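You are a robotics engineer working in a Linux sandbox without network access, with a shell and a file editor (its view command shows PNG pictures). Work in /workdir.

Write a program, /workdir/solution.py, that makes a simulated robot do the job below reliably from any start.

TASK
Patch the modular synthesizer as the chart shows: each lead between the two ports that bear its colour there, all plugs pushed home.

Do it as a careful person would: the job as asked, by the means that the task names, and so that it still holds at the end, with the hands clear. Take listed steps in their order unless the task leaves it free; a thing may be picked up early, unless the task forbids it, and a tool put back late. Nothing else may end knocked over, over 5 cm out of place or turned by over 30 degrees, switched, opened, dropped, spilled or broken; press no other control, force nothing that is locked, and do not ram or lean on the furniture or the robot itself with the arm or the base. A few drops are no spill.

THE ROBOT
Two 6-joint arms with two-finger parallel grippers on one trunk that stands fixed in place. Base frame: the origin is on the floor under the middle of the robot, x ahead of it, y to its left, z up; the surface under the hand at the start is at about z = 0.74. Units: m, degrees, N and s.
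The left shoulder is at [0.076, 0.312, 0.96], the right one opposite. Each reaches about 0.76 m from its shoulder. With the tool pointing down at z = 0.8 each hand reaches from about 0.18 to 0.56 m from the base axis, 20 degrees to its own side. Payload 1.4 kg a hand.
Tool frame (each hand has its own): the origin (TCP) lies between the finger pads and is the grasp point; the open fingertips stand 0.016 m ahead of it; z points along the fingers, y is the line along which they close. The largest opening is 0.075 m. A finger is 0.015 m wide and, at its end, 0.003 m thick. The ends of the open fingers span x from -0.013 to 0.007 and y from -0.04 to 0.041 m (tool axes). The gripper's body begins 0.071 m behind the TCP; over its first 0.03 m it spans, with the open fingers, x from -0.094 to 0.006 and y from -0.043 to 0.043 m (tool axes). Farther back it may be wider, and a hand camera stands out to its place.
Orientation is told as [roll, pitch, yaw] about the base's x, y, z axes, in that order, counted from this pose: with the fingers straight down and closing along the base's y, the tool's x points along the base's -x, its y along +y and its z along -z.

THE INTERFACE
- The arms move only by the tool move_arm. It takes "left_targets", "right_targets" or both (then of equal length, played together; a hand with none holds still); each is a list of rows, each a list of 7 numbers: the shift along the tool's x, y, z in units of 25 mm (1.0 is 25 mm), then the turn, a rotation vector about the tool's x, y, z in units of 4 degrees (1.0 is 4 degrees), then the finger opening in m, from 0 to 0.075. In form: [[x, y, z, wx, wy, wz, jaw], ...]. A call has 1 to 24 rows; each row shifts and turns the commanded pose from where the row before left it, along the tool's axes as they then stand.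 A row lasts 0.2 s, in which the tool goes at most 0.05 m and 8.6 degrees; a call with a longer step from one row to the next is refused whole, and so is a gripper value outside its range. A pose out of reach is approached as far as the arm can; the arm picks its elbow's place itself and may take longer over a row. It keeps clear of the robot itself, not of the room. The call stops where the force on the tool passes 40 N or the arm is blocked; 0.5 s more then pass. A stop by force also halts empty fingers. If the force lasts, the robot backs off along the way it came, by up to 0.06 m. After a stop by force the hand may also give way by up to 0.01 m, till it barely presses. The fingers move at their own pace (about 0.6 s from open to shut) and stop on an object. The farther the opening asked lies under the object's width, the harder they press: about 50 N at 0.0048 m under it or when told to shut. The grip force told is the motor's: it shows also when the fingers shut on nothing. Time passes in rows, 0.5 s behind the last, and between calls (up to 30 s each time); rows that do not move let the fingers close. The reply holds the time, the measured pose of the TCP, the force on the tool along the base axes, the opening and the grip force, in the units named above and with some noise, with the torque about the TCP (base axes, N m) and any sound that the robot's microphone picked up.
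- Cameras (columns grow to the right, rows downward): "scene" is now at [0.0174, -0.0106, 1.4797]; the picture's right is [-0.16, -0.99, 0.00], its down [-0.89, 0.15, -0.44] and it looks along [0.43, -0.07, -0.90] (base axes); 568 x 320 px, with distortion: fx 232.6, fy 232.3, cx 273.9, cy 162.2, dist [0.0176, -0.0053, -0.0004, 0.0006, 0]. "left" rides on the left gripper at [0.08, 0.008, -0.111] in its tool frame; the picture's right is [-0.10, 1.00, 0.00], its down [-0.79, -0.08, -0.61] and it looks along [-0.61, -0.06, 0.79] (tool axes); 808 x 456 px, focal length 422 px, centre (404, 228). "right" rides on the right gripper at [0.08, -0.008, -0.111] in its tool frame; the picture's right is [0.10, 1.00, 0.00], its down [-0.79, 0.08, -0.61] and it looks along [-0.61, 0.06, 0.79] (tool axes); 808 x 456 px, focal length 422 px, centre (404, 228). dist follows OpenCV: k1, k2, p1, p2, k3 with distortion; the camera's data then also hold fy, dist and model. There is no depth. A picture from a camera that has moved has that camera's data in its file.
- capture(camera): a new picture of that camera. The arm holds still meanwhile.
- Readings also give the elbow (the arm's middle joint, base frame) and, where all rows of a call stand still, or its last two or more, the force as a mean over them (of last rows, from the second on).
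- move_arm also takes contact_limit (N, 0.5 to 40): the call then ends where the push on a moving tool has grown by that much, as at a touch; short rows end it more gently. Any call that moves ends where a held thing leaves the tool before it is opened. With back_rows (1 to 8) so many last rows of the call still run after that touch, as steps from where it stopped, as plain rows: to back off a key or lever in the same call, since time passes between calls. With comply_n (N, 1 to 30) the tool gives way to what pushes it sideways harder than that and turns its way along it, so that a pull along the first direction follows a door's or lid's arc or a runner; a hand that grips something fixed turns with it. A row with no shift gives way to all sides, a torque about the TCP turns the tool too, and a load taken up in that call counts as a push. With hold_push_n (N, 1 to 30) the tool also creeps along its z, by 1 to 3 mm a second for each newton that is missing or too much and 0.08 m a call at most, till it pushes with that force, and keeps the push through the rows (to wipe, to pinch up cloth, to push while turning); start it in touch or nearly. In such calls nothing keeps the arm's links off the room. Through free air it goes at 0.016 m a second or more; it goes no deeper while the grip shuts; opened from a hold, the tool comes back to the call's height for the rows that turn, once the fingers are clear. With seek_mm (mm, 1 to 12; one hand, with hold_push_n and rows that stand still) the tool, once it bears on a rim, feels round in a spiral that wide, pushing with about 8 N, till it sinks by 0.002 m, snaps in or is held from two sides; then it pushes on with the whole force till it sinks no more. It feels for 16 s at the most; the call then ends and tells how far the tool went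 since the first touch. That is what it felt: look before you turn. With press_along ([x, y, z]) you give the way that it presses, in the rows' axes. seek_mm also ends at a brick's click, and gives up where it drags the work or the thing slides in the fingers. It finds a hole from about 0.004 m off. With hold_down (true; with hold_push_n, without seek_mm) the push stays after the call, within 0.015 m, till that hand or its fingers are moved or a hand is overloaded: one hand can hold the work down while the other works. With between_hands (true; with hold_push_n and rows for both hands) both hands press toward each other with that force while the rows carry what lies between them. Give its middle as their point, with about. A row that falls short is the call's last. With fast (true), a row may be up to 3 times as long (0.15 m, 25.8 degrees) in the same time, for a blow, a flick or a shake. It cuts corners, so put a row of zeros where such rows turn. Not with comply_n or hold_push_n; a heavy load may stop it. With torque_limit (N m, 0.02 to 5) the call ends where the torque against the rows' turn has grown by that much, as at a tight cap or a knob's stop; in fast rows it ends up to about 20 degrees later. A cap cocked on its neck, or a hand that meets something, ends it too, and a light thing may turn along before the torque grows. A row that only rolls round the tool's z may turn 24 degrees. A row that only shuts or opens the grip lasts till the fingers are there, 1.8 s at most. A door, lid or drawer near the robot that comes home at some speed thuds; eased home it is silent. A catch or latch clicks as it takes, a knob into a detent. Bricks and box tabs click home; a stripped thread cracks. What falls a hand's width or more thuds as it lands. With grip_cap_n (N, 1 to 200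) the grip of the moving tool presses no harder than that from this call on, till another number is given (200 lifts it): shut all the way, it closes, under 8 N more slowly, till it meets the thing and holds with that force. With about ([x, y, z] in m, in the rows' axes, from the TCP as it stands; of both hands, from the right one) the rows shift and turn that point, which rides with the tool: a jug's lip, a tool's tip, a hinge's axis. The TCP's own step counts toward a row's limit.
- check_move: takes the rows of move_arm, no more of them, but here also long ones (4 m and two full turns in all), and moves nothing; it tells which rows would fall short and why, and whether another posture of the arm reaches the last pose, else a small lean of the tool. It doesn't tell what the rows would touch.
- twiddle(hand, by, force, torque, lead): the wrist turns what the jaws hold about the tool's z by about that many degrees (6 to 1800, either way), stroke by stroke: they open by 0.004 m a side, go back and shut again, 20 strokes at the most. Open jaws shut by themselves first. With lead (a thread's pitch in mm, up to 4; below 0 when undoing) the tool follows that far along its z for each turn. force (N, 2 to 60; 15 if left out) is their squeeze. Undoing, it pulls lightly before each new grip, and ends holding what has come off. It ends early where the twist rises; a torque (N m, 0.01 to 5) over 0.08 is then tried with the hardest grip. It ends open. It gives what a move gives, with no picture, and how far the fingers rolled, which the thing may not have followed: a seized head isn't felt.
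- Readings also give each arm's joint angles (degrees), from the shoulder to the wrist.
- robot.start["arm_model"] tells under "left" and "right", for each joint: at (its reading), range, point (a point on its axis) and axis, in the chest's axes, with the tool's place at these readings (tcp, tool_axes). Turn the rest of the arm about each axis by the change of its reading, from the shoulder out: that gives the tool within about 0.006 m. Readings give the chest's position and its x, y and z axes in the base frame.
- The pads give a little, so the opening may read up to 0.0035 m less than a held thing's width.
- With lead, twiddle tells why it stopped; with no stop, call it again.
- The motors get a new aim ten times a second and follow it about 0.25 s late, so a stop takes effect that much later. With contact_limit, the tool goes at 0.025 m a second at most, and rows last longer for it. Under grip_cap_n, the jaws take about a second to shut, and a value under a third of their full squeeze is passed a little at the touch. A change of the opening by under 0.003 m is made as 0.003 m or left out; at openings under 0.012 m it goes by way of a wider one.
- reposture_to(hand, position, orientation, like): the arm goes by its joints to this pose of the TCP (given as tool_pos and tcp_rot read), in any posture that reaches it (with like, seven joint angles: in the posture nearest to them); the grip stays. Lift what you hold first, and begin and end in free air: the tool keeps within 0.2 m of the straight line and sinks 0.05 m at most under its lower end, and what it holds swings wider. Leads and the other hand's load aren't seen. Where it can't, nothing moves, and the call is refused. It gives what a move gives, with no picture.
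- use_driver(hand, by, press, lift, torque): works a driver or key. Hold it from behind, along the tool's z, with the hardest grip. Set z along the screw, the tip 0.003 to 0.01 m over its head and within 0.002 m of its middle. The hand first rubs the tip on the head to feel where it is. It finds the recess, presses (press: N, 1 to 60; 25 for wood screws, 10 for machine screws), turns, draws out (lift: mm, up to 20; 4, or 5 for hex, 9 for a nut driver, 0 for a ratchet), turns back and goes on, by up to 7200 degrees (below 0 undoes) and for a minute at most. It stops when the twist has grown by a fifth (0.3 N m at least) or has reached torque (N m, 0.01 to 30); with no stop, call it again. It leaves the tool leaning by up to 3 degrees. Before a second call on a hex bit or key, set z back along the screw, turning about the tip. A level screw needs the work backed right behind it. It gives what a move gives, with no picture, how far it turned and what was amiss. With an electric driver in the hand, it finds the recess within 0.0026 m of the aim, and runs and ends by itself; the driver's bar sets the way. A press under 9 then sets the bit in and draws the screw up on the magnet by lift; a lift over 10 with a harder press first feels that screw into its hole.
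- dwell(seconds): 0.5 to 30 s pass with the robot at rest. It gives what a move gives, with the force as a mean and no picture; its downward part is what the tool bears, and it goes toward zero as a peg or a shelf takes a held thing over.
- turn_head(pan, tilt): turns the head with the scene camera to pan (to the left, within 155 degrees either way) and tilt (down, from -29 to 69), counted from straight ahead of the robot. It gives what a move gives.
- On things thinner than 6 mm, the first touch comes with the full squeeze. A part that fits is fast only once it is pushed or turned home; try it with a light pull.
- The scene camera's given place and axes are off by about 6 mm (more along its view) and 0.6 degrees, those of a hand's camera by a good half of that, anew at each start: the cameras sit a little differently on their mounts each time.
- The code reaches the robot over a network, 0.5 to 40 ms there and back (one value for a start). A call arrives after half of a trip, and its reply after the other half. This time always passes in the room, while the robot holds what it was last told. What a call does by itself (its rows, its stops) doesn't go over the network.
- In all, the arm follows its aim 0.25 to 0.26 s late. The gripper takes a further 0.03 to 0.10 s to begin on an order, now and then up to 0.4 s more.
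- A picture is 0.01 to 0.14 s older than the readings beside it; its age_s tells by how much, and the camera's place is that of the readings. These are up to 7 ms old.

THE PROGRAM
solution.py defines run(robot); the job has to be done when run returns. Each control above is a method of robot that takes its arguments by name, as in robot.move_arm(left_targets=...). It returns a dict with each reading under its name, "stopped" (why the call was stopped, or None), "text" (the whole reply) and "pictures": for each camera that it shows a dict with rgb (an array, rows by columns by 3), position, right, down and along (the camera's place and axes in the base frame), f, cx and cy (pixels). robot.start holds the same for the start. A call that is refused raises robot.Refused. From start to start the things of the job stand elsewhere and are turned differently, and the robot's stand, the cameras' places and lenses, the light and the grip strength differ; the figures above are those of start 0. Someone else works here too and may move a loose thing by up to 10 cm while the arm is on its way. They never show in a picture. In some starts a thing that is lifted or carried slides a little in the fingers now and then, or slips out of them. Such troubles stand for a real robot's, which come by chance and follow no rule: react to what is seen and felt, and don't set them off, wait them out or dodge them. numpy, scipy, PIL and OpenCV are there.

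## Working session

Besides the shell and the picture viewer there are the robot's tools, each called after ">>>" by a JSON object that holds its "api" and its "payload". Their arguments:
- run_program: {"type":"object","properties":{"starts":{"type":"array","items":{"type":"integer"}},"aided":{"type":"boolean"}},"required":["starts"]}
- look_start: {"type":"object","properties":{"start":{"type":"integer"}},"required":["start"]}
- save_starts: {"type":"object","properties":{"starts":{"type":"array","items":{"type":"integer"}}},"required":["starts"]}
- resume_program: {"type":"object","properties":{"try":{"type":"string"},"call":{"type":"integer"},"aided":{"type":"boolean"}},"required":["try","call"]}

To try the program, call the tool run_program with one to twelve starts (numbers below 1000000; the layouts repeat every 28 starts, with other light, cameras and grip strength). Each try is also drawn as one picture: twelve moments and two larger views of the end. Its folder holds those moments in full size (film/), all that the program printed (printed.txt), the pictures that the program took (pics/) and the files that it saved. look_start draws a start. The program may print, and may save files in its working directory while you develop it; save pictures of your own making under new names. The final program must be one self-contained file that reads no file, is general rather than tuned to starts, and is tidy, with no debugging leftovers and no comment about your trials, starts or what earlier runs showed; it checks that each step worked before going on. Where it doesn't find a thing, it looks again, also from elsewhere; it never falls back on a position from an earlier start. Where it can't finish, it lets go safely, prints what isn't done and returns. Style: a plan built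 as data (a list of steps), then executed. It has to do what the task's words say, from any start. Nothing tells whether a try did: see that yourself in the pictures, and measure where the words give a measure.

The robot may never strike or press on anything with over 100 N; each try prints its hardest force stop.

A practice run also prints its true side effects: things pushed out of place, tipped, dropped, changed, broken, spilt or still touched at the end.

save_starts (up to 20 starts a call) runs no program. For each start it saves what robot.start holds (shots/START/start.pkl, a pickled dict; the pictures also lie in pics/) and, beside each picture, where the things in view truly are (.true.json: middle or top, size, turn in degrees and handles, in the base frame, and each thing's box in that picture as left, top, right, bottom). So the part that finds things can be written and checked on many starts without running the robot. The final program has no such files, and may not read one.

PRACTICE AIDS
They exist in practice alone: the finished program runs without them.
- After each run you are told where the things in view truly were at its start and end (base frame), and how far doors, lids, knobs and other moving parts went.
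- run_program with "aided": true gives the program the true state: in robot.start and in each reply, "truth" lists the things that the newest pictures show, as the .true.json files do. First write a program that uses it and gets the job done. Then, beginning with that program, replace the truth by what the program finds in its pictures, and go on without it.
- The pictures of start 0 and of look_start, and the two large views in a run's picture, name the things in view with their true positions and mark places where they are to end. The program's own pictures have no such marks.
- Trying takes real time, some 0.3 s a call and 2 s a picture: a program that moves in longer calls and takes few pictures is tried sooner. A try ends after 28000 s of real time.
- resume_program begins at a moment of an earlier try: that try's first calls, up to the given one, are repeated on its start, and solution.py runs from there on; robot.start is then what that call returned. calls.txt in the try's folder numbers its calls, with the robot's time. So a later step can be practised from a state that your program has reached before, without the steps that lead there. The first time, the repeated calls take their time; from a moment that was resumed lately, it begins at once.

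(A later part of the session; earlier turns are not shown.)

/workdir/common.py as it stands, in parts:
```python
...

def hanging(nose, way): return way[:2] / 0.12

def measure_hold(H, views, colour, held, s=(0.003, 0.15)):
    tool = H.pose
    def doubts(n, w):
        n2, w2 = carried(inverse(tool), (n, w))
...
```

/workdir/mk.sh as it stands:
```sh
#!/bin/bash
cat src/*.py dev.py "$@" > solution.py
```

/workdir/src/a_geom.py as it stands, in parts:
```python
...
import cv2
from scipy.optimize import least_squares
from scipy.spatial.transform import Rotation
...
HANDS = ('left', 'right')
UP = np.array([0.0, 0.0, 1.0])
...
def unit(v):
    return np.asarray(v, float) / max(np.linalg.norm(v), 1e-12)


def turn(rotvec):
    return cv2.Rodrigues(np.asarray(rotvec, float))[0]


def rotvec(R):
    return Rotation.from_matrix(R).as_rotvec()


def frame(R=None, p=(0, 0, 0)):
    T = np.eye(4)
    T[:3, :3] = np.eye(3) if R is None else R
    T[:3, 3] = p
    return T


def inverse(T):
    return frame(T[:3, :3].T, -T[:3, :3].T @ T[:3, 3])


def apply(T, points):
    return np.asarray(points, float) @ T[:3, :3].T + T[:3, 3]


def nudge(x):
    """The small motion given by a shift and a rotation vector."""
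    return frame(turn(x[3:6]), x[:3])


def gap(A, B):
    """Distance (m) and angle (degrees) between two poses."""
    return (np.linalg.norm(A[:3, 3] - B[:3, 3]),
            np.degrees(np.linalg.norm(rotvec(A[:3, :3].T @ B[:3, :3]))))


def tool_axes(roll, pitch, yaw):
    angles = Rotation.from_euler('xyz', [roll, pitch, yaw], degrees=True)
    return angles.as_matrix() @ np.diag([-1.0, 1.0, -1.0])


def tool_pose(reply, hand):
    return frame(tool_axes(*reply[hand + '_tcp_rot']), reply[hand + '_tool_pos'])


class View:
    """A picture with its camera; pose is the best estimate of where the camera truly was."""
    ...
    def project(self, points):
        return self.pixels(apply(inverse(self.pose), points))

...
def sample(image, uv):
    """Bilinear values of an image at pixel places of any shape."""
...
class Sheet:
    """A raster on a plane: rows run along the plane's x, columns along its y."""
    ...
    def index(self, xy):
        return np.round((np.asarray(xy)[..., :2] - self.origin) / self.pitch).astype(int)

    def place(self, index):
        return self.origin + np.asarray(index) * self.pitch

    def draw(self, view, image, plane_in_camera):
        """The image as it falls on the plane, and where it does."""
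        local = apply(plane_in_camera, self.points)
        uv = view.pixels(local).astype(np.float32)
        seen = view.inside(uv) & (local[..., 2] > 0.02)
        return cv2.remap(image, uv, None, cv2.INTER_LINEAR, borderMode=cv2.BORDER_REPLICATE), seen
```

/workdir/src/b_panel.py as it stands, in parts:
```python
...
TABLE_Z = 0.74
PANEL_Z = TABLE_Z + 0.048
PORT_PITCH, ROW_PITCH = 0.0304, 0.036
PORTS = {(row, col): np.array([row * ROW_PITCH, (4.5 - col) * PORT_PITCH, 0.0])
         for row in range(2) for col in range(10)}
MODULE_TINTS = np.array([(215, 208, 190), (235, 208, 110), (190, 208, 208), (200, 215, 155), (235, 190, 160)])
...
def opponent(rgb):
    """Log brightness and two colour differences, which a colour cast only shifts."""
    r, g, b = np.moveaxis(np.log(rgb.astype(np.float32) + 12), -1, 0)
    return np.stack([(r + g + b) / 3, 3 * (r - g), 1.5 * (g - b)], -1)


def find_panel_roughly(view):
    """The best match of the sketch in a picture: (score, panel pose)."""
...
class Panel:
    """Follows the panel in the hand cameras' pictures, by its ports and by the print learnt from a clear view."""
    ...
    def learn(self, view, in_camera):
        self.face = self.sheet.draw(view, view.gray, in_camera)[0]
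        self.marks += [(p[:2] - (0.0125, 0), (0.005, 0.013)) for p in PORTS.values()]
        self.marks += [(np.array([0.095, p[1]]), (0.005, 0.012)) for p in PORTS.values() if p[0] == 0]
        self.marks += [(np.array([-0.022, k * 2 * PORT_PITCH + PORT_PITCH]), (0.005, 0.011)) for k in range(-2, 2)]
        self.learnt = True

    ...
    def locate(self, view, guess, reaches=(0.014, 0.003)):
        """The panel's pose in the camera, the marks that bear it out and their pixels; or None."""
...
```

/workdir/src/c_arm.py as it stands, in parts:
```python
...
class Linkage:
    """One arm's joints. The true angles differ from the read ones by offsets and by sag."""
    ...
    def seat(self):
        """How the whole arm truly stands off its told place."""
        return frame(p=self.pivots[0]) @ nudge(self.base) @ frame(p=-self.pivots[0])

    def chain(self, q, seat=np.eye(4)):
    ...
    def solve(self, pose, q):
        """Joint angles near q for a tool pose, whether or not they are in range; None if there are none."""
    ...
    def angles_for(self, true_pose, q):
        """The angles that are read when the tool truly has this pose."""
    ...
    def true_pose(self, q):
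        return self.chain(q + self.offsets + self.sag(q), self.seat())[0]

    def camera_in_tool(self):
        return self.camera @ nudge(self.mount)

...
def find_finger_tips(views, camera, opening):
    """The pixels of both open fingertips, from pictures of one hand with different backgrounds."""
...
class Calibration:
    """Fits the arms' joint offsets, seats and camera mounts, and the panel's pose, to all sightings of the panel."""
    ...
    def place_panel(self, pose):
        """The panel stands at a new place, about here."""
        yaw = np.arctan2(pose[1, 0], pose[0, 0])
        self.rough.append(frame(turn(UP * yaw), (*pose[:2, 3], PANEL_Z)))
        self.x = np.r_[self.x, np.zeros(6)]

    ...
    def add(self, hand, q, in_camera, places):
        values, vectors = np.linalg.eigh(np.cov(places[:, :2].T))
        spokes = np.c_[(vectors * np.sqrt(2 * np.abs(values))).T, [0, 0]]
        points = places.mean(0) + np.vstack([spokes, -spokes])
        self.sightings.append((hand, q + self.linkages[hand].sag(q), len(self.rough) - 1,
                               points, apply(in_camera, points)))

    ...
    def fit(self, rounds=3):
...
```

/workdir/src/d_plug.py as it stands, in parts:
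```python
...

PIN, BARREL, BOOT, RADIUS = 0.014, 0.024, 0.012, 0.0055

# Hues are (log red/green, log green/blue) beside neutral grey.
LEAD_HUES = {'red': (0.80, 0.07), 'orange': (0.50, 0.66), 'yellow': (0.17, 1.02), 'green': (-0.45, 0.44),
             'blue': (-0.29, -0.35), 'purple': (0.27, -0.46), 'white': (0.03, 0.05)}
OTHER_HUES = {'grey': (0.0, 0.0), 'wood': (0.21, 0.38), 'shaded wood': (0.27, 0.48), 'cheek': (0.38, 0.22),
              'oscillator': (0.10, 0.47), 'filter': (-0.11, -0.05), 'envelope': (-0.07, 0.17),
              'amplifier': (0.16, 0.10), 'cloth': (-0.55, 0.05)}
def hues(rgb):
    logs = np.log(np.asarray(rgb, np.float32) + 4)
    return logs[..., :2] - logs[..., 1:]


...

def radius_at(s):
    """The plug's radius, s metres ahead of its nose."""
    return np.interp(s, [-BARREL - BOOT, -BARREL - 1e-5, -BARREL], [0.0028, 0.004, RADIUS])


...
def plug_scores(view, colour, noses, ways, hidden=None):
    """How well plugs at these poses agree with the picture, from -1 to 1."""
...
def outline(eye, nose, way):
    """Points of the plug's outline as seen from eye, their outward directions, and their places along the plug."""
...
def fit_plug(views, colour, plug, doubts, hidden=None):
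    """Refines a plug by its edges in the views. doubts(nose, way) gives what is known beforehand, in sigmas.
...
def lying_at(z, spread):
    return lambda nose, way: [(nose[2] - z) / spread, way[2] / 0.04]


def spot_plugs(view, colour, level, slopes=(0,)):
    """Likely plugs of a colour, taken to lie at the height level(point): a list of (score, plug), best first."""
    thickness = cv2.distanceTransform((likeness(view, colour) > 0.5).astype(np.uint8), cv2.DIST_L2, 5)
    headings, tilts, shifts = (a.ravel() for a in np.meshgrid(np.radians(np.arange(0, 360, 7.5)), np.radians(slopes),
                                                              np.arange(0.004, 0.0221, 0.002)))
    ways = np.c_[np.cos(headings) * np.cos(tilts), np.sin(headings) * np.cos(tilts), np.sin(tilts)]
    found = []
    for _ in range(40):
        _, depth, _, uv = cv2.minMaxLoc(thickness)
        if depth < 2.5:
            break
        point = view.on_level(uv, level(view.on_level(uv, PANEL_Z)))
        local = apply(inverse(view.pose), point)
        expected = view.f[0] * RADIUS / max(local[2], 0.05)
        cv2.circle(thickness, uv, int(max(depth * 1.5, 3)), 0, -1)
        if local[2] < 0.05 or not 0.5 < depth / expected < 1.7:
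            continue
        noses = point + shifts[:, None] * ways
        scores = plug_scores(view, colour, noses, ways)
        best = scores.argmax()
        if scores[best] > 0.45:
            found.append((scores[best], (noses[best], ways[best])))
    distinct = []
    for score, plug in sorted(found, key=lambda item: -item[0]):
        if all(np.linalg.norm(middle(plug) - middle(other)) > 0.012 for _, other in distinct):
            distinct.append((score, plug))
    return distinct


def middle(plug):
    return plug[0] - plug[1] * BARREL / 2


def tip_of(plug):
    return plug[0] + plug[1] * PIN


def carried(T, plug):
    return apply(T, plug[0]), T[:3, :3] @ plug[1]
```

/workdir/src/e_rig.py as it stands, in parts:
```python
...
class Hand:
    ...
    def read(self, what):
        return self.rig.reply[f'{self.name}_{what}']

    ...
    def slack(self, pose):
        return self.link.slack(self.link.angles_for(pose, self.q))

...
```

```bash
cd /workdir && mkdir -p old && cp -r src common.py dev.py old/ && mv t*.py exp*.py base.py kin.py old/ && rm src/e_rig.py && cat > src/e_chart.py <<'EOF'


# ---------------------------------------------------------------- the chart
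# Chart frame: like the panel's, of which the chart's diagram is an enlargement; the card leans back.

CHART_SCALE, CHART_LEAN, CHART_FOOT = 1.25, np.radians(60), 0.146
CARD = np.array([(-0.135, -0.205, -0.03), (0.162, 0.205, 0.0)])
DOT_HUES = {'red': (1.05, 0.05), 'orange': (0.58, 0.72), 'yellow': (0.16, 1.05), 'green': (-0.58, 0.42),
            'blue': (-0.55, -0.52), 'purple': (0.30, -0.55)}


def chart_pose(x, y, yaw):
    axes = turn(UP * yaw) @ turn((0, -CHART_LEAN, 0))
    return frame(axes, np.array([x, y, TABLE_Z]) + axes[:, 0] * CHART_FOOT)


def chart_sketch(points):
    """The rough look of the chart's diagram, whatever its leads are."""
    x, y = points[..., 0] / CHART_SCALE, points[..., 1] / CHART_SCALE
    rgb = np.empty(x.shape + (3,), np.float32)
    rgb[:] = (220, 212, 190)
    inset = np.minimum(0.065 - abs(x - 0.040), 5 * PORT_PITCH - abs(y))
    rgb[inset > 0] = MODULE_TINTS[np.clip((2.5 - y / (2 * PORT_PITCH)).astype(int), 0, 4)][inset > 0]
    rgb[abs(inset) < 0.0012] = 60
    return rgb


def find_chart(view):
    """The best match of the chart's sketch in a picture: (score, chart pose)."""
    sheet, stamp = Sheet(-0.12, 0.21, -0.42, 0.42, 0.003), Sheet(-0.036, 0.075, -0.201, 0.201, 0.003)
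    sketch = cv2.GaussianBlur(opponent(chart_sketch(stamp.points)), (0, 0), 1.0) * np.float32([0.5, 1, 1])
    colours = opponent(cv2.GaussianBlur(view.rgb, (0, 0), 1.5)) * np.float32([0.5, 1, 1])

    def match(x, yaw):
        pose = chart_pose(x, 0, yaw)
        look = sheet.draw(view, colours, inverse(view.pose) @ pose)[0]
        _, score, _, (col, row) = cv2.minMaxLoc(cv2.matchTemplate(look, sketch, cv2.TM_CCOEFF_NORMED))
        return score, x, yaw, pose @ frame(p=(*(sheet.place((row, col)) - stamp.origin), 0))

    best = (-1.0, 0.54, 0.0, None)
    for spans in ((0.12, 0.45), (0.04, 0.15), (0.012, 0.05)):
        best = max((match(best[1] + a * spans[0], best[2] + b * spans[1])
                    for a in np.linspace(-1, 1, 5) for b in np.linspace(-1, 1, 5)), key=lambda m: m[0])
    return best[0], best[3]


def read_dots(view, chart):
    """The chart's leads as {colour: two ports}, or None unless each colour marks just two."""
    sheet = Sheet(-0.03, 0.075, -0.2, 0.2, 0.001)
    rgb, seen = sheet.draw(view, view.rgb, inverse(view.pose) @ chart)
    look = opponent(rgb)
    disc = cv2.getStructuringElement(cv2.MORPH_ELLIPSE, (11, 11)).astype(np.float32)
    rim = np.pad(cv2.getStructuringElement(cv2.MORPH_ELLIPSE, (21, 21)), 0).astype(np.float32)
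    rim -= np.pad(cv2.getStructuringElement(cv2.MORPH_ELLIPSE, (17, 17)), 2)
    standing_out = np.linalg.norm(cv2.filter2D(look, -1, disc / disc.sum()) - cv2.filter2D(look, -1, rim / rim.sum()), axis=2)
    cells = np.array([sheet.index(place * CHART_SCALE) for place in PORTS.values()])
    shifts = np.array([(a, b) for a in range(-8, 9) for b in range(-8, 9)])
    fits = np.sqrt(standing_out[tuple(np.moveaxis(cells[None] + shifts[:, None], -1, 0))]).sum(1)
    leads = {}
    for port, (row, col) in zip(PORTS, cells + shifts[fits.argmax()]):
        if not seen[row, col]:
            return None
        dot = np.median(rgb[row - 5:row + 6, col - 5:col + 6][disc > 0], 0)
        ground = np.percentile(rgb[row - 12:row + 13, col - 12:col + 13].max(2), 70)
        hue = hues(dot) - view.cast
        colour = min(DOT_HUES, key=lambda name: np.linalg.norm(hue - DOT_HUES[name]))
        if np.linalg.norm(hue) < 0.3:
            colour = 'white' if dot.max() > 0.6 * ground else None
        LOG('   dot', port, colour, np.round(hue, 2), round(dot.max() / ground, 2))
        if colour:
            leads.setdefault(colour, []).append(port)
    if leads and all(len(ports) == 2 for ports in leads.values()):
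        return {colour: tuple(sorted(leads[colour], key=lambda port: port[::-1])) for colour in LEAD_HUES if colour in leads}
    return None
EOF
cat > src/f_rig.py <<'EOF'


# ---------------------------------------------------------------- moving and looking

OPEN = 0.075
# Balls (x, y, z, radius) that cover a hand behind its fingertips, in its tool frame.
HAND_BALLS = np.array([(-0.008, 0, -0.018, 0.020), (-0.022, 0, -0.048, 0.034), (-0.044, 0, -0.088, 0.056),
                       (-0.044, 0, -0.135, 0.045), (-0.055, 0, -0.185, 0.050), (0.086, 0, -0.120, 0.032),
                       (0.030, 0, -0.135, 0.022)])
BALL_RADII = np.r_[HAND_BALLS[:, 3], [0.048] * 8]
BASE_PLATE = np.array([(-0.3, -0.5, 0.78), (0.155, 0.5, 0.86)])
HEAD_POST = np.array([(-0.1, -0.04, 0.78), (0.06, 0.04, 1.5)])
CASE = np.array([(-0.030, -0.165, -0.048), (0.109, 0.165, 0.0)])
PATCH_FIELD = np.array([(-0.006, -0.143, 0.0), (0.082, 0.143, 0.036)])


class Trouble(Exception):
    """A step did not work."""


def lifted(pose, height):
    return frame(p=UP * height) @ pose


def compass(degrees):
    return np.array([np.cos(np.radians(degrees)), np.sin(np.radians(degrees)), 0])


def box_distance(box, points):
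    beyond = np.maximum(box[0] - points, points - box[1])
    return np.linalg.norm(np.maximum(beyond, 0), axis=-1) + np.minimum(beyond.max(-1), 0)


def balls(tool, pivots):
    """The centres of the balls that cover a hand and its arm."""
    return np.vstack([apply(tool, HAND_BALLS[:, :3]), np.linspace(pivots[3], pivots[2], 5),
                      np.linspace(pivots[2], pivots[1], 4)[1:]])


class Hand:
    """One arm, moved and read in true poses."""

    def __init__(self, rig, name):
        self.rig, self.name = rig, name
        self.side = 1 if name == 'left' else -1
        self.link = Linkage(rig.robot.start, name)
        self.commanded = self.told
        self.jaw = min(self.width, OPEN)
        self.held = None            # the plug in the fingers, in the tool frame
        self.cast = np.array([0.03, 0.08], np.float32)

    @property
    def other(self):
        return self.rig.hands[self.name == 'left']

    @property
    def told(self):
        return tool_pose(self.rig.reply, self.name)

    @property
    def q(self):
        rounded = np.radians(self.rig.reply[self.name + '_joint angles'])[self.link.used]
        q = self.link.solve(self.told, rounded)
        return rounded if q is None else q

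    @property
    def pose(self):
        return self.link.true_pose(self.q)

    @property
    def width(self):
        return self.rig.reply[self.name + '_gripper_width']

    def angles(self, pose, spare=1.0):
        """The joint angles for a pose, or None if they come within spare degrees of a limit."""
        q = self.link.angles_for(pose, self.q)
        return q if self.link.slack(q) >= spare else None

    def rows(self, poses):
        """The rows of move_arm that lead the commanded pose through these poses, as they are read."""
        steps = [inverse(a) @ b for a, b in zip([self.commanded] + poses, poses)]
        return [[float(v) for v in (*step[:3, 3] / 0.025, *np.degrees(rotvec(step[:3, :3])) / 4, self.jaw)]
                for step in steps]

    def send(self, rows, **options):
        return self.rig.call('move_arm', **{self.name + '_targets': rows}, **options)

    def resync(self):
        self.commanded = self.told

    def go(self, *poses, **options):
        return self.rig.move({self: poses}, **options)

    def shift(self, by, step=0.01, **options):
        """Shifts the commanded pose in a straight line. Tells whether it got there without a stop."""
        n = int(np.linalg.norm(by) / step) + 1
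        return self.rig.play({self: [frame(p=np.asarray(by) * (k + 1) / n) @ self.commanded for k in range(n)]}, **options)

    def settle(self, pose, within=0.0007, tries=4):
        """Works the rest of the error out against the joints' friction."""
        for _ in range(tries):
            error = pose[:3, 3] - self.pose[:3, 3]
            LOG('   settle', np.round(error * 1000, 1), round(gap(pose, self.pose)[1], 1))
            if np.linalg.norm(error) < within:
                break
            self.shift(error)

    def grip(self, jaw, **options):
        self.jaw = jaw
        self.send([[0, 0, 0, 0, 0, 0, jaw]], **options)

    def look(self):
        view = self.rig.picture(self.name)
        view.pose, view.cast = self.pose @ self.link.camera_in_tool(), self.cast
        return view

    def aimed_at(self, point, distance, bearing, dip):
        """The tool pose whose camera sees the point, from a bearing and down by dip (degrees), clear of the fingers."""
        axes = tool_axes(0, dip - 64, bearing)
        return frame(axes, point - axes @ (self.link.camera[:3, 3] + distance * np.array([-0.44, 0, 0.90])))


class Rig:
    """The robot, with what it has learnt about itself and about the room."""

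    def __init__(self, robot):
        self.robot, self.reply = robot, robot.start
        self.hands = [Hand(self, name) for name in HANDS]
        self.calibration = Calibration({hand.name: hand.link for hand in self.hands})
        self.panel = Panel()
        self.chart = chart_pose(0.50, 0.0, 0.0)

    def call(self, control, **arguments):
        self.reply = getattr(self.robot, control)(**arguments)
        return self.reply

    def picture(self, camera):
        return View(self.robot.capture(camera=camera)['pictures'][camera])

    def clearance(self, angles):
        """The least room (m) round the arms that have these joint angles; an arm left out stays where it is."""
        true, told = {}, {}
        for hand in self.hands:
            link, q = hand.link, angles[hand] if hand in angles else hand.q
            true[hand], told[hand] = balls(*link.chain(q + link.offsets, link.seat())[:2]), balls(*link.chain(q)[:2])
        rooms = [(np.linalg.norm(a[:, None] - b[None], axis=2) - BALL_RADII[:, None] - BALL_RADII).min()
                 for a, b in (true.values(), told.values())]
        for hand in angles:
            centres = true[hand]
            distances = [centres[:, 2] - TABLE_Z, box_distance(CARD, apply(inverse(self.chart), centres)) - 0.01]
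            distances += [box_distance(box, c) for box in (BASE_PLATE, HEAD_POST) for c in (centres, told[hand])]
            if self.calibration.rough:
                local = apply(inverse(self.calibration.panel()), centres)
                distances += [box_distance(CASE, local), box_distance(PATCH_FIELD, local) + (np.arange(len(local)) < 2)]
            margins = np.min(distances, 0) - BALL_RADII
            rooms.append(margins[:-2].min())
        return min(rooms)

    def choose(self, options, room=0.008, spare=6.0):
        """The first of the options {hand: pose} that is in reach and clear, else the clearest."""
        best = (-0.004, None)
        for option in options:
            angles = {hand: hand.angles(pose, spare) for hand, pose in option.items()}
            if all(q is not None for q in angles.values()):
                clearance = self.clearance(angles)
                if clearance >= room:
                    return option
                if clearance > best[0]:
                    best = (clearance, option)
        if best[1] is None:
            raise Trouble('no pose in reach is clear')
        return best[1]

    def play(self, paths, **options):
        """Leads the commanded poses along paths {hand: poses}. Tells whether they got through without a stop."""
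        for first in range(0, max(map(len, paths.values())), 24):
            parts = {hand: poses[first:first + 24] for hand, poses in paths.items()}
            reply = self.call('move_arm', **{hand.name + '_targets': hand.rows(part) for hand, part in parts.items()},
                              **options)
            for hand, part in parts.items():
                hand.commanded = hand.told if reply['stopped'] else part[-1]
            if reply['stopped']:
                self.check_holds()
                return False
        self.check_holds()
        return True

    def check_holds(self):
        lost = [hand for hand in self.hands if hand.held is not None and hand.width < 0.006]
        for hand in lost:
            hand.held = None
        if lost:
            raise Trouble('a plug has slipped out')

    def joint_paths(self, goals):
        """Closely spaced joint angles {hand: angles} from the commanded poses through goals {hand: poses}."""
        paths = {}
        for hand, poses in goals.items():
            start = hand.link.solve(hand.commanded, hand.q)
            stops = [hand.q if start is None else start] + [hand.angles(pose) for pose in poses]
            if any(q is None for q in stops):
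                return None
            paths[hand] = np.vstack([stops[:1]] + [np.linspace(a, b, 13)[1:] for a, b in zip(stops, stops[1:])])
        return paths

    def move(self, goals, step=0.035, spin=7.5, **options):
        """Moves the hands through goals {hand: poses}, by their joints. Only a call with options may stop early."""
        paths = self.joint_paths(goals)
        if paths is None:
            raise Trouble('a pose is out of reach')
        tools = [[hand.link.chain(q)[0] for q in path] for hand, path in paths.items()]
        costs = np.max([[np.max(np.divide(gap(a, b), (step, spin))) for a, b in zip(t, t[1:])] for t in tools], 0)
        along = np.r_[0, np.cumsum(costs + 1e-9)]
        marks = np.linspace(0, along[-1], int(along[-1]) + 2)[1:]
        done = self.play({hand: [hand.link.chain(q)[0] for q in interp1d(along, path, axis=0)(marks)]
                          for hand, path in paths.items()}, **options)
        if options:
            return done
        misses = np.array([gap(hand.commanded, hand.told) for hand in goals])
        LOG('   arrived', np.round(misses * [1000, 1], 1).tolist())
        for hand, (distance, angle) in zip(goals, misses):
            if distance > 0.007 or angle > 2.5:
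                hand.resync()
        if not done or (misses > (0.025, 10)).any():
            raise Trouble('a move was stopped or fell short')
        return True

    def travel(self, goals, **pace):
        """Moves the hands to goals {hand: pose} by the lowest way that is clear."""
        best, starts = (-np.inf, None), {hand: hand.pose for hand in goals}
        rest = {hand: hand.q for hand in self.hands if hand not in goals}
        for up, down in ((0, 0), (0.06, 0), (0, 0.06), (0.06, 0.06), (0.12, 0.06), (0.06, 0.12), (0.12, 0.12), (0.2, 0.2)):
            route = {hand: [lifted(starts[hand], up)] * bool(up) + [lifted(goal, down)] * bool(down) + [goal]
                     for hand, goal in goals.items()}
            paths = self.joint_paths(route)
            if paths is None:
                continue
            rooms = [self.clearance({**rest, **dict(zip(paths, qs))}) for qs in list(zip(*paths.values()))[::2]]
            room = min(rooms) - min(rooms[0], rooms[-1], 0.02)
            best = max(best, (room, route), key=lambda item: item[0])
            if room > -0.002:
                break
        LOG('   travel', round(best[0], 3), best[1] and [len(r) for r in best[1].values()])
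        if best[0] < -0.03:
            raise Trouble('there is no clear way')
        self.move(best[1], **pace)

    def sight_panel(self, hand, view, guess=None):
        """Finds the panel in a hand's picture and learns from it. Gives the panel's pose as that hand has to take
        it, and sets the picture's pose by the panel; or gives None."""
        guess = self.calibration.panel() if guess is None else guess
        found = self.panel.locate(view, inverse(view.pose) @ guess, (0.014, 0.006, 0.003))
        if found is None:
            LOG('   panel', hand.name, 'not found')
            return None
        in_camera, places, _ = found
        if not self.panel.learnt:
            self.panel.learn(view, in_camera)
        self.calibration.add(hand.name, hand.q, in_camera, places)
        self.calibration.fit()
        view.pose = self.calibration.panel() @ inverse(in_camera)
        LOG('   panel', hand.name, len(places), np.round(gap(view.pose @ inverse(hand.link.camera_in_tool()), hand.pose) * np.array([1000, 1]), 1))
        return hand.pose @ hand.link.camera_in_tool() @ in_camera
EOF
sed -i 's/^from scipy.optimize import least_squares/from scipy.interpolate import interp1d\nfrom scipy.optimize import least_squares/' src/a_geom.py
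cat > dev.py <<'EOF'
import pickle, time, os
_log = None
def LOG(*a):
    global _log
    if _log is None: _log = open('log.txt', 'w')
    print(*a, file=_log, flush=True)
class Counted:
    def __init__(self, robot, n=0): self._r = robot; self.n = n; self.start = robot.start; self.Refused = robot.Refused; self.shots = 0
    def __getattr__(self, k):
        f = getattr(self._r, k)
        def g(**kw):
            r = f(**kw); self.n += 1
            if k == 'capture':
                LOG(f'#{self.n} capture', kw['camera'])
            elif 'time' in r:
                hs = [h for h in HANDS if h + '_targets' in kw]
                extra = [l[:80] for l in r['text'].split('\n') if not l.startswith(('left', 'right', 'chest', 'head', 'time', 'stopped'))]
                LOG(f'#{self.n} {k} t={r["time"]}', {a: b for a, b in kw.items() if 'targets' not in a and a != 'press_along'} or '',
                    *[f"{h[0].upper()} {len(kw[h + '_targets'])} {r[h + '_tool_pos']} F{r[h + '_ft_force']} w{r[h + '_gripper_width']}/{r[h + '_gripper_force']}" for h in hs], (r['stopped'] or '')[:110], extra or '')
            return r
        return g
def KEEP(rig, view, tag, *plugs):
    """saves a view with its pose and plugs for later study"""
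    name = f'v{rig.robot.n:04d}_{tag}'
    ok, png = cv2.imencode('.jpg', view.rgb[..., ::-1], [1, 97])
    pickle.dump(dict(jpg=png, pose=view.pose, f=view.f, c=view.c, dist=view.dist, cast=view.cast, plugs=plugs,
                     tools=[(h.pose, h.width) for h in rig.hands], cams=[h.link.camera_in_tool() for h in rig.hands],
                     panel=rig.calibration.panel() if rig.calibration.rough else None), open(name + '.pkl', 'wb'))
def CHECKPOINT(job, name):
    rig = job.rig; robot = rig.robot; rig.robot = None; sheet = rig.panel.sheet; rig.panel.sheet = None; reply = rig.reply
    rig.reply = {k: v for k, v in reply.items() if k != 'pictures'}
    import io
    class P(pickle.Pickler):
        def reducer_override(self, o):
            if isinstance(o, type) and globals().get(o.__name__) is o: return str, ('CLS' + o.__name__,)
            return NotImplemented
    def flat(o): return {k: v for k, v in o.__dict__.items()}
    st = dict(n=robot.n, start={k: v for k, v in robot.start.items()}, reply=rig.reply, chart=rig.chart,
              hands=[({k: v for k, v in flat(h).items() if k not in ('rig', 'link')}, flat(h.link)) for h in rig.hands],
              cal={k: v for k, v in flat(rig.calibration).items() if k != 'linkages'}, panel={k: v for k, v in flat(rig.panel).items() if k != 'sheet'},
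              job={k: v for k, v in flat(job).items() if k not in ('rig', 'hands')})
    st['start'] = dict(st['start'], pictures={k: dict(p, rgb=p['rgb'][:8, :8]) for k, p in st['start']['pictures'].items()})
    pickle.dump(st, open(f'ck_{robot.n}_{name}.pkl', 'wb')); LOG('CHECKPOINT', name, robot.n)
    rig.robot, rig.panel.sheet, rig.reply = robot, sheet, reply
def restore(robot, path):
    st = pickle.load(open(path, 'rb'))
    r = Counted(robot, st['n']); r.start = st['start']; job = Job(r); rig = job.rig; rig.reply = st['reply']; rig.chart = st['chart']
    for h, (d, l) in zip(rig.hands, st['hands']): h.__dict__.update(d); h.link.__dict__.update(l)
    rig.calibration.__dict__.update(st['cal']); rig.panel.__dict__.update(st['panel']); job.__dict__.update(st['job'])
    return job
def draw_plug(view, plug, im=None, col=(255, 0, 255), S=1):
    im = view.rgb.copy() if im is None else im
    off, _, s = outline(view.pose[:3, 3], *plug)
    for uv in view.project(np.vstack([plug[0] + s[:, None] * plug[1] + off, tip_of(plug)])):
        if np.all(np.abs(uv) < 5000): cv2.circle(im, tuple(np.round((uv + .5) * S - .5).astype(int).tolist()), 1, col, -1)
    return im
EOF
cat > lib.py <<'EOF'
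import glob, pickle
src = ''.join(open(f).read() for f in sorted(glob.glob('/workdir/src/*.py'))) + open('/workdir/dev.py').read()
exec(src)
LOG = print
def KEEP(*a): pass
np.set_printoptions(precision=3, suppress=True, linewidth=170)
class Fake:
    Refused = Exception; start = None
def make_view(rgb, pose, f, c, dist):
    d = dict(rgb=rgb, right=pose[:3, 0], down=pose[:3, 1], along=pose[:3, 2], position=pose[:3, 3], f=f[0], fy=f[1], cx=c[0] + .5, cy=c[1] + .5)
    if dist is not None: d['dist'] = dist
    return View(d)
def load_view(path):
    d = pickle.load(open(path, 'rb'))
    if isinstance(d, tuple): return make_view(*d[:5])
    v = make_view(cv2.imdecode(d['jpg'], 1)[..., ::-1], d['pose'], d['f'], d['c'], d['dist']); v.cast = d['cast']; v.meta = d
    return v
EOF
cat > t1.py <<'EOF'
from lib import *
import time
def LOG(*a): pass
for s in (0,2,5,8,11,15,17,25):
    st=pickle.load(open(f'runs/024_start{s}/ck_survey.pkl','rb')); P=st['cal']['rough'][-1]@nudge(st['cal']['x'][36:])
    for n in ('scene','chart0','chart1'):
        v=load_view(f'runs/024_start{s}/{n}.pkl'); t=time.time(); sc,C=find_chart(v)
        print(s,n,round(sc,2),C[:3,3],np.degrees(np.arctan2(-C[0,1],C[1,1])).round(1),round(time.time()-t,1))
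    v=load_view(f'runs/024_start{s}/trayright.pkl')
    pts=np.array([[(x,(4-2*k)*PORT_PITCH+y,0) for x in (0.012,0.016,0.05,0.054) for y in (-0.025,-0.005,0,0.005,0.025)] for k in range(5)])
    uv=v.project(apply(P,pts)); rgb=np.median(sample(v.rgb,uv),1); print('    tints',rgb[3:],hues(rgb[3:]).ravel())
EOF
python3 t1.py
```

```text
0 scene 0.88 [ 0.608 -0.01   0.877] 10.0 0.9
0 chart0 0.65 [ 0.601 -0.     0.864] 11.5 0.8
0 chart1 0.67 [ 0.601 -0.     0.866] 11.5 0.8
    tints [[224.  231.  179. ]
 [248.5 204.5 170. ]] [-0.03   0.25   0.191  0.181]
2 scene 0.89 [0.6   0.036 0.874] -4.3 0.8
2 chart0 0.66 [0.623 0.024 0.866] -4.3 0.9
2 chart1 0.59 [0.628 0.026 0.866] -2.9 0.9
    tints [[183.  192.  153. ]
 [210.  175.  150.5]] [-0.047  0.222  0.179  0.147]
5 scene 0.89 [ 0.615 -0.074  0.887] 2.9 0.9
5 chart0 0.72 [ 0.613 -0.095  0.869] 2.9 0.9
5 chart1 0.74 [ 0.62  -0.094  0.864] 1.4 0.7
    tints [[181.5 191.5 147.5]
 [213.  171.5 142. ]] [-0.053  0.255  0.212  0.184]
8 scene 0.87 [ 0.673 -0.05   0.913] 7.2 0.7
8 chart0 0.68 [ 0.651 -0.06   0.866] 8.6 0.8
8 chart1 0.68 [ 0.655 -0.058  0.864] 8.6 0.8
    tints [[188.5 181.  147. ]
 [221.  163.  143. ]] [0.04  0.203 0.298 0.128]
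11 scene 0.88 [0.617 0.046 0.887] 2.9 0.8
11 chart0 0.69 [0.623 0.05  0.866] 4.3 0.8
11 chart1 0.56 [0.631 0.052 0.861] 5.7 0.8
    tints [[188.  194.5 146.5]
 [220.  174.  143. ]] [-0.033  0.277  0.23   0.191]
15 scene 0.88 [0.554 0.046 0.866] -1.4 0.7
15 chart0 0.7 [0.574 0.038 0.864] -2.9 0.9
15 chart1 0.72 [0.574 0.038 0.864] -2.9 0.7
    tints [[201.5 208.  162.5]
 [233.5 190.  160. ]] [-0.031  0.242  0.202  0.168]
17 scene 0.87 [ 0.591 -0.021  0.898] -0.0 0.7
17 chart0 0.66 [ 0.606 -0.015  0.864] -0.0 0.7
17 chart1 0.66 [ 0.606 -0.015  0.864] -0.0 0.8
    tints [[186.  202.5 161.5]
 [222.  192.  165. ]] [-0.083  0.221  0.142  0.148]
25 scene 0.87 [0.615 0.01  0.879] -1.4 0.7
25 chart0 0.67 [0.612 0.015 0.864] -0.0 0.8
25 chart1 0.69 [0.616 0.015 0.861] -0.0 0.7
    tints [[171.5 186.  144. ]
 [209.  171.  143.5]] [-0.079  0.25   0.197  0.171]
```

```bash
cd /workdir && python3 - <<'EOF'
import re
s=open('src/e_chart.py').read()
s=s.replace("""    return best[0], best[3]
""","""    return best[0], best[3]


def stood_on_table(chart, eye):
    \"\"\"The chart moved along the line of sight till its foot is on the table.\"\"\"
    sight = chart[:3, 3] - eye
    return frame(p=sight * (chart_pose(0, 0, 0)[2, 3] - chart[2, 3]) / min(sight[2], -0.1)) @ chart
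""")
s=s.replace("np.pad(cv2.getStructuringElement(cv2.MORPH_ELLIPSE, (21, 21)), 0).astype","cv2.getStructuringElement(cv2.MORPH_ELLIPSE, (21, 21)).astype")
open('src/e_chart.py','w').write(s)
s=open('src/d_plug.py').read()
s+='''

def behind_fingers(tool, opening):
    """A test of which points a hand's fingers hide from a camera."""
    def hidden(view, points):
        eye, local = apply(inverse(tool), view.pose[:3, 3]), apply(inverse(tool), points)
        x, y, z = np.moveaxis(local[..., None, :] + SIGHT_STEPS[:, None] * (eye - local)[..., None, :], -1, 0)
        back, out = 0.017 - z, np.abs(y) - opening / 2
        fingers = (back > 0) & (x < 0.008) & (x > -0.008 - 0.55 * back) & (out > -0.001) & (out < 0.005 + 0.33 * back)
        return (fingers & (back < 0.09) | (back > 0.08) & (back < 0.2) & (x < 0.012) & (x > -0.095) & (out < 0.045)).any(-1)
    return hidden


def find_hanging(views, colour, around):
    """The best place for an upright plug near a point: (score, plug)."""
    eye = views[0].pose[:3, 3]
    across = unit(np.cross(around - eye, UP))
    a, b = (g.ravel() for g in np.meshgrid(np.arange(-0.08, 0.08, 0.002), np.arange(-0.06, 0.07, 0.002)))
    noses = around + a[:, None] * across + b[:, None] * UP
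    scores = plug_scores(views[0], colour, noses, np.tile(-UP, (len(noses), 1)))
    best = (-1, None)
    for _ in range(6):
        k = scores.argmax()
        line = noses[k] + np.arange(-0.08, 0.08, 0.0015)[:, None] * unit(noses[k] - eye)
        total = np.mean([plug_scores(view, colour, line, np.tile(-UP, (len(line), 1))) for view in views], 0)
        best = max(best, (total.max(), line[total.argmax()]), key=lambda item: item[0])
        scores[np.linalg.norm(noses - noses[k], axis=1) < 0.008] = -1
    return best[0], (best[1], -UP)


# ---------------------------------------------------------------- plugs in the fingers
# A hold is a plug in the tool frame. Its slant is the angle from the fingers' direction toward the hand's camera.

PAD = np.array([-0.002, 0.0, 0.012])        # the middle of the pads' contact with a plug


def hold_at(slant, ahead=0.0135, pad=PAD):
    way = np.array([np.sin(np.radians(slant)), 0, np.cos(np.radians(slant))])
    return pad + way * ahead, way


def slant_of(hold):
    return np.degrees(np.arctan2(hold[1][0], hold[1][2]))


def swivelled(hold, slant):
    """The hold after the plug has turned between the pads to this slant."""
    centre = hold[0] + hold[1] * ((PAD - hold[0]) @ hold[1])
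    return hold_at(slant, np.linalg.norm(hold[0] - centre), centre)


def gripping(plug, hold, heading):
    """The tool pose that has the plug in this hold, with the fingers pointing as nearly along heading as can be."""
    def axes(way, toward):
        side = unit(np.cross(way, toward))
        return np.c_[way, side, np.cross(way, side)]

    R = axes(plug[1], heading) @ axes(hold[1], (-hold[1][2], 0, hold[1][0])).T
    return frame(R, plug[0] - R @ hold[0])
'''
s=s.replace("PIN, BARREL, BOOT, RADIUS = 0.014, 0.024, 0.012, 0.0055\n","PIN, BARREL, BOOT, RADIUS = 0.014, 0.024, 0.012, 0.0055\nSIGHT_STEPS = np.linspace(0.0, 0.9, 40) ** 2\n")
s=s.replace('''def radius_at(s):''','''def colour_cast(view, panel):
    """The camera's colour cast, from the tints of the panel's modules."""
    offs = []
    for k, name in ((2, 'filter'), (3, 'envelope'), (4, 'amplifier')):
        spots = [(x, (4 - 2 * k) * PORT_PITCH + y, 0) for x in (0.011, 0.014, 0.05, 0.054) for y in (-0.025, -0.004, 0.004, 0.025)]
        offs.append(np.median(hues(sample(view.rgb, view.project(apply(panel, spots)))), 0) - OTHER_HUES[name])
    return np.median(offs, 0).astype(np.float32)


def radius_at(s):''')
open('src/d_plug.py','w').write(s)
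EOF
cat > src/g_job.py <<'EOF'


# ---------------------------------------------------------------- the job

PICK_SLANT, SEAT_SLANT, STEEPEST_SEAT = 57.0, 20.0, 36.0
JACK_TOP = 0.0005           # where a plug's nose is when it is home, over the panel


class Job:
    def __init__(self, robot):
        self.rig = Rig(robot)
        self.hands = self.rig.hands
        self.leads = {}         # colour: its two ports, from the chart
        self.seated = {}        # port: colour

    @property
    def panel(self):
        return self.rig.calibration.panel()

    def port(self, port, panel=None):
        return apply(self.panel if panel is None else panel, PORTS[port])

    def rest_pose(self, hand):
        return frame(tool_axes(0, -10, 0), (0.27, 0.40 * hand.side, 1.0))

    def rest(self, *hands):
        self.rig.travel({hand: self.rest_pose(hand) for hand in hands or self.hands})

    # ------------------------------------------------------------ getting to know the scene

    def calibrate(self):
        """Finds the panel, and learns from it how each hand and its camera truly stand."""
        rig = self.rig
        for hand in self.hands:
            hand.jaw = OPEN
        rig.move({hand: [frame(tool_axes(0, 0, 0), (0.25, 0.45 * hand.side, 1.02))] for hand in self.hands})
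        scene = rig.picture('scene')
        rig.calibration.place_panel(find_panel_roughly(scene)[1])
        rig.chart = stood_on_table(find_chart(scene)[1], scene.pose[:3, 3])
        for hand in self.hands[::-1]:
            views = []
            for y, distance, bearing, dip in ((0, .28, 0, 56), (-.05, .22, -35, 55), (.06, .2, -80, 62),
                                              (0, .24, -10, 42), (.05, .22, 20, 60)):
                hand.go(hand.aimed_at(apply(self.panel, (0.03, y * hand.side, 0)), distance, bearing * hand.side, dip))
                views.append(hand.look())
                rig.sight_panel(hand, views[-1], find_panel_roughly(views[0])[1] if len(views) == 1 else None)
            hand.cast = colour_cast(views[0], self.panel)
            LOG('cast', hand.cast)
            tips = find_finger_tips(views, hand.link.camera, hand.width) or []
            rig.calibration.tips[hand.name] = [(corner, (uv - views[0].c) / views[0].f) for corner, uv in tips]
            rig.calibration.fit()
            self.rest(hand)

    def read_chart(self):
        rig = self.rig
        for hand, distance, dip in ((self.hands[1], 0.36, 36), (self.hands[0], 0.36, 36), (self.hands[1], 0.42, 30)):
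            hand.jaw = 0.03
            aim = apply(rig.chart, (0.04, 0, 0))
            rig.travel({hand: hand.aimed_at(aim, distance, np.degrees(np.arctan2(-rig.chart[0, 1], rig.chart[1, 1])), dip)})
            view = hand.look()
            score, chart = find_chart(view)
            KEEP(rig, view, 'chart')
            leads = read_dots(view, chart) if score > 0.5 else None
            LOG('chart', round(score, 2), leads)
            self.rest(hand)
            if leads:
                self.leads, rig.chart = leads, stood_on_table(chart, view.pose[:3, 3])
                return
        raise Trouble('the chart cannot be read')

    # ------------------------------------------------------------ fetching a lead

    def level(self, point):
        """The height of a plug's axis if it lies at this place."""
        over_case = box_distance(CASE[:, :2], apply(inverse(self.panel), point)[:2]) < 0
        return PANEL_Z + RADIUS if over_case else TABLE_Z + 0.013

    def loose_plugs(self, view, colour):
        plugs = []
        for score, plug in spot_plugs(view, colour, self.level):
            plug, support = fit_plug([view], colour, plug, lying_at(plug[0][2], 0.002))
            LOG('   plug', round(score, 2), support, np.round(middle(plug), 4), np.round(plug[1], 2))
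            if score > 0.7 and support[0] > 25:
                plugs.append(plug)
        KEEP(self.rig, view, 'loose_' + colour, *plugs)
        return plugs

    def pick_up(self, colour):
        rig = self.rig
        for hand in self.hands if colour in ('red', 'orange', 'blue') else self.hands[::-1]:
            hand.jaw = 0.03
            rig.travel({hand: hand.aimed_at(apply(self.panel, (0.02, 0.27 * hand.side, -0.034)), 0.33, 0, 70),
                        hand.other: self.rest_pose(hand.other)})
            plugs = self.loose_plugs(hand.look(), colour)
            if plugs:
                break
        else:
            raise Trouble(f'the {colour} lead is not to be seen')
        hold = hold_at(PICK_SLANT)
        plug = min(plugs, key=lambda p: abs(p[0][0] - 0.35))
        grasp = gripping((plug[0], unit(plug[1] * (1, 1, 0))), hold, -UP)
        for height in (0.07, 0.018):
            rig.travel({hand: lifted(grasp, height)})
            plugs = self.loose_plugs(hand.look(), colour)
            if not plugs:
                raise Trouble(f'the {colour} plug is no longer there')
            plug = min(plugs, key=lambda p: np.linalg.norm(middle(p) - middle(plug)))
            grasp = gripping((plug[0], unit(plug[1] * (1, 1, 0))), hold, -UP)
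        hand.go(lifted(grasp, 0.012))
        hand.settle(lifted(grasp, 0.012), 0.001, 2)
        hand.shift(-UP * 0.022, 0.002, contact_limit=6)
        self.close_on(hand, hold)
        hand.go(lifted(grasp, 0.03), lifted(grasp, 0.18))

    def close_on(self, hand, hold):
        hand.grip(0.0, grip_cap_n=200)
        if not 0.0075 < hand.width < 0.0125:
            hand.grip(0.03)
            raise Trouble('the fingers did not close on the plug')
        hand.held = hold

    def take_free_end(self, colour, holder):
        """Lets the lead hang from one hand and takes its other plug with the other."""
        rig, taker, side = self.rig, holder.other, holder.side
        axes = tool_axes(0, -60, -30 * side) @ turn(UP * np.radians(-90 * side))
        here = holder.pose[:3, 3]
        high = frame(axes, (0.35, 0.15 * side, 1.22))
        holder.go(frame(axes, (*(here[:2] * 0.8 + high[:2, 3] * 0.2), 1.13)), high, step=0.025)
        tail = -axes @ holder.held[1]
        around = holder.pose[:3, 3] + tail * 0.055 - UP * 0.305
        views = []
        taker.jaw = 0.04
        for bearing, dip in ((35, 24), (85, 20)):
            rig.travel({taker: taker.aimed_at(around + UP * 0.015, 0.25, bearing * side, dip)})
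            rig.call('dwell', seconds=1.0)
            views.append(taker.look())
        score, plug = find_hanging(views, colour, around)
        plug, support = fit_plug(views, colour, plug, hanging)
        LOG('   hanging', round(score, 2), support, np.round(plug[0] - around, 3), np.round(plug[1], 2))
        for view in views: KEEP(rig, view, 'hang_' + colour, plug)
        if score < 0.5:
            raise Trouble('the hanging plug is not to be seen')
        hold, heading = hold_at(PICK_SLANT), compass(60 * side)
        taker.go(frame(p=-0.04 * heading) @ gripping(plug, hold, heading))
        views.append(taker.look())
        plug, support = fit_plug(views, colour, plug, hanging)
        LOG('   hanging', support, np.round(plug[0] - around, 3), np.round(plug[1], 2))
        KEEP(rig, views[-1], 'hang_' + colour, plug)
        grasp = gripping(plug, hold, heading)
        taker.go(grasp, step=0.012)
        taker.settle(grasp, 0.001, 3)
        self.close_on(taker, hold)

    # ------------------------------------------------------------ turning plugs in the fingers

    def wall_pose(self, hand, hold, y, depth, panel):
        """The tool pose that has the pin's tip so deep in the case's back wall."""
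        axes = panel[:3, :3] @ tool_axes(0, -17, -8 * hand.side)
        return frame(axes, apply(panel, (CASE[1, 0] + 0.0017 - depth, y, -0.012)) - axes @ tip_of(hold))

    def swivel(self, colour):
        """Presses the pins against the case's back wall, lightly held, till the plugs lie nearly along the fingers."""
        rig = self.rig
        hands = [hand for hand in self.hands if hand.held is not None]
        middle_y = -self.panel[1, 3] * 0.5
        places = {hand: middle_y + 0.075 * hand.side for hand in hands}

        def poses(slant, depth, height=0.0):
            return {hand: lifted(self.wall_pose(hand, swivelled(hand.held, slant or slant_of(hand.held)), places[hand], depth,
                                                panels[hand]), height) for hand in hands}

        panels = {hand: self.panel for hand in hands}
        rig.move({hand: [frame(p=(-0.08, 0, 0.06)) @ pose, pose] for hand, pose in poses(None, -0.012, 0.09).items()})
        for hand in hands:
            view = hand.look()
            seen = rig.sight_panel(hand, view)
            KEEP(rig, view, 'wall_' + colour, carried(view.pose @ inverse(hand.link.camera_in_tool()), hand.held))
            panels[hand] = self.panel if seen is None else seen
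        CHECKPOINT(self, 'wall')
        rig.move({hand: [pose] for hand, pose in poses(None, -0.008).items()}, step=0.015)
        for hand in hands:
            hand.grip(0.0, grip_cap_n=3)
        slants = np.linspace(PICK_SLANT, SEAT_SLANT, 5)
        path = [poses(slant, depth) for slant, depth in zip(slants, (0.002, 0.007, 0.009, 0.009, 0.009))]
        rig.move({hand: [p[hand] for p in path] for hand in hands}, step=0.003, contact_limit=25)
        for hand in hands:
            goal = poses(SEAT_SLANT, 0.002)[hand]
            LOG('   short', np.round(apply(inverse(panels[hand]), hand.pose[:3, 3]) - apply(inverse(panels[hand]), goal[:3, 3]), 4))
            hand.grip(0.0, grip_cap_n=200)
            hand.held = swivelled(hand.held, SEAT_SLANT)
        rig.move({hand: [poses(None, -0.01)[hand], poses(None, -0.01, 0.09)[hand]] for hand in hands})

    # ------------------------------------------------------------ plugging in

    def upright(self, hand, nose, heading):
        return gripping((nose, -UP), hand.held, compass(heading))

    def stations(self, hand, port):
        """Poses for a hand over a port, and for the other hand to watch it from the side."""
        other, side, spot = hand.other, hand.side, self.port(port)
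        for heading in (35, 50, 20, 65):
            over = self.upright(hand, spot + UP * 0.026, -heading * side)
            for apart, ahead, bearing in ((0.15, 0, 45), (0.17, 0, 45), (0.15, 0.03, 60), (0.17, -0.03, 40)):
                yield {hand: over, other: frame(tool_axes(0, -18, bearing * side), spot + (ahead, -apart * side, 0.09))}

    def measure(self, hand, colour, tag):
        """Looks at the held plug over the panel with both cameras, and learns the hold. Gives the panel's pose for this hand."""
        rig = self.rig
        own, side = hand.look(), hand.other.look()
        panel = rig.sight_panel(hand, own)
        if rig.sight_panel(hand.other, side) is None or panel is None:
            raise Trouble('the panel is not to be seen')
        tool, hold = own.pose @ inverse(hand.link.camera_in_tool()), hand.held
        fingers = [behind_fingers(tool, hand.width),
                   behind_fingers(side.pose @ inverse(hand.other.link.camera_in_tool()), hand.other.width)]

        def doubts(nose, way):
            now = carried(inverse(tool), (nose, way))
            return np.r_[(middle(now) - middle(hold)) / (0.003, 0.001, 0.003), (now[1] - hold[1]) / (0.2, 0.03, 0.2)]

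        plug, support = fit_plug([own, side], colour, carried(tool, hold), doubts,
                                 lambda view, points: fingers[0](view, points) | fingers[1](view, points))
        hand.held = carried(inverse(tool), plug)
        LOG('   hold', hand.name, np.round(hand.held[0] * 1000, 1), round(slant_of(hand.held), 1), round(hand.held[1][1], 3), support)
        for view in (own, side): KEEP(rig, view, f'{tag}_{colour}', plug)
        return panel

    def seat(self, colour, hand, port):
        rig = self.rig
        station = rig.choose(self.stations(hand, port))
        heading = np.degrees(np.arctan2(*station[hand][1::-1, 2]))
        rig.move({h: [lifted(pose, 0.07 if h is hand else 0.03), pose] for h, pose in station.items()})
        CHECKPOINT(self, 'over')
        for attempt in range(4):
            spot = self.port(port, self.measure(hand, colour, 'seat'))
            error = tip_of(carried(hand.pose, hand.held)) - spot
            LOG('   tip - port', np.round(error * 1000, 1), np.round(carried(hand.pose, hand.held)[1], 2))
            if attempt and np.linalg.norm(error[:2]) < 0.001:
                break
            goal = self.upright(hand, spot + UP * (PIN + 0.005), heading)
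            if attempt == 0:
                hand.go(goal)
            hand.settle(goal)

        def height():
            return carried(hand.pose, hand.held)[0][2] - spot[2]

        hand.shift(-UP * (height() + 0.002), 0.002, contact_limit=8)
        LOG('   nose', round(height() * 1000, 1), np.round((tip_of(carried(hand.pose, hand.held)) - spot) * 1000, 1))
        if height() > PIN - 0.004:
            raise Trouble('the pin has missed the port')
        reply = hand.send([[0.0] * 7] * 10, hold_push_n=18, press_along=[float(v) for v in hand.held[1]])
        hand.resync()
        LOG('   nose', round(height() * 1000, 1), 'snap' in reply['text'])
        self.seated[port] = colour
        self.let_go(hand)

    def let_go(self, hand):
        hand.shift(UP * 0.001)
        hand.held = None
        hand.grip(0.02)
        hand.go(hand.pose @ frame(p=(0.004, 0, -0.03)), lifted(hand.pose @ frame(p=(0.03, 0, -0.06)), 0.02))

    def patch(self, colour):
        self.pick_up(colour)
        CHECKPOINT(self, 'picked')
        self.take_free_end(colour, next(hand for hand in self.hands if hand.held is not None))
        CHECKPOINT(self, 'taken')
        self.swivel(colour)
        CHECKPOINT(self, 'turned')
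        for hand, port in zip(self.hands, self.leads[colour]):
            self.seat(colour, hand, port)
            CHECKPOINT(self, 'seated')
EOF
cat >> src/d_plug.py <<'EOF'
EOF
python3 - <<'EOF'
s=open('/workdir/src/d_plug.py').read()
s=s.replace('''def spot_plugs(''','''def hanging(nose, way):
    return way[:2] / 0.12


def spot_plugs(''')
open('/workdir/src/d_plug.py','w').write(s)
EOF
cat > x1.py <<'EOF'

def run(robot):
    job = Job(Counted(robot))
    job.calibrate(); job.read_chart(); CHECKPOINT(job, 'ready')
    for colour in ('red', 'orange'):
        job.patch(colour)
        job.rest(); job.rig.picture('scene')
EOF
./mk.sh x1.py; python3 - <<'EOF'
import sys; sys.path.insert(0,'/workdir')
from lib import *
print(gripping((np.array([0.35,0.26,0.755]),np.array([0,-1.,0])),hold_at(57),-UP))
print(gripping((np.array([0.35,0.26,0.755]),-UP),hold_at(20),compass(0)))
EOF
```

```text
[[ 0.    -1.     0.     0.35 ]
 [-0.839  0.    -0.545  0.278]
 [ 0.545  0.    -0.839  0.766]
 [ 0.     0.     0.     1.   ]]
[[-0.94   0.     0.342  0.344]
 [ 0.     1.     0.     0.26 ]
 [-0.342  0.    -0.94   0.779]
 [ 0.     0.     0.     1.   ]]
```

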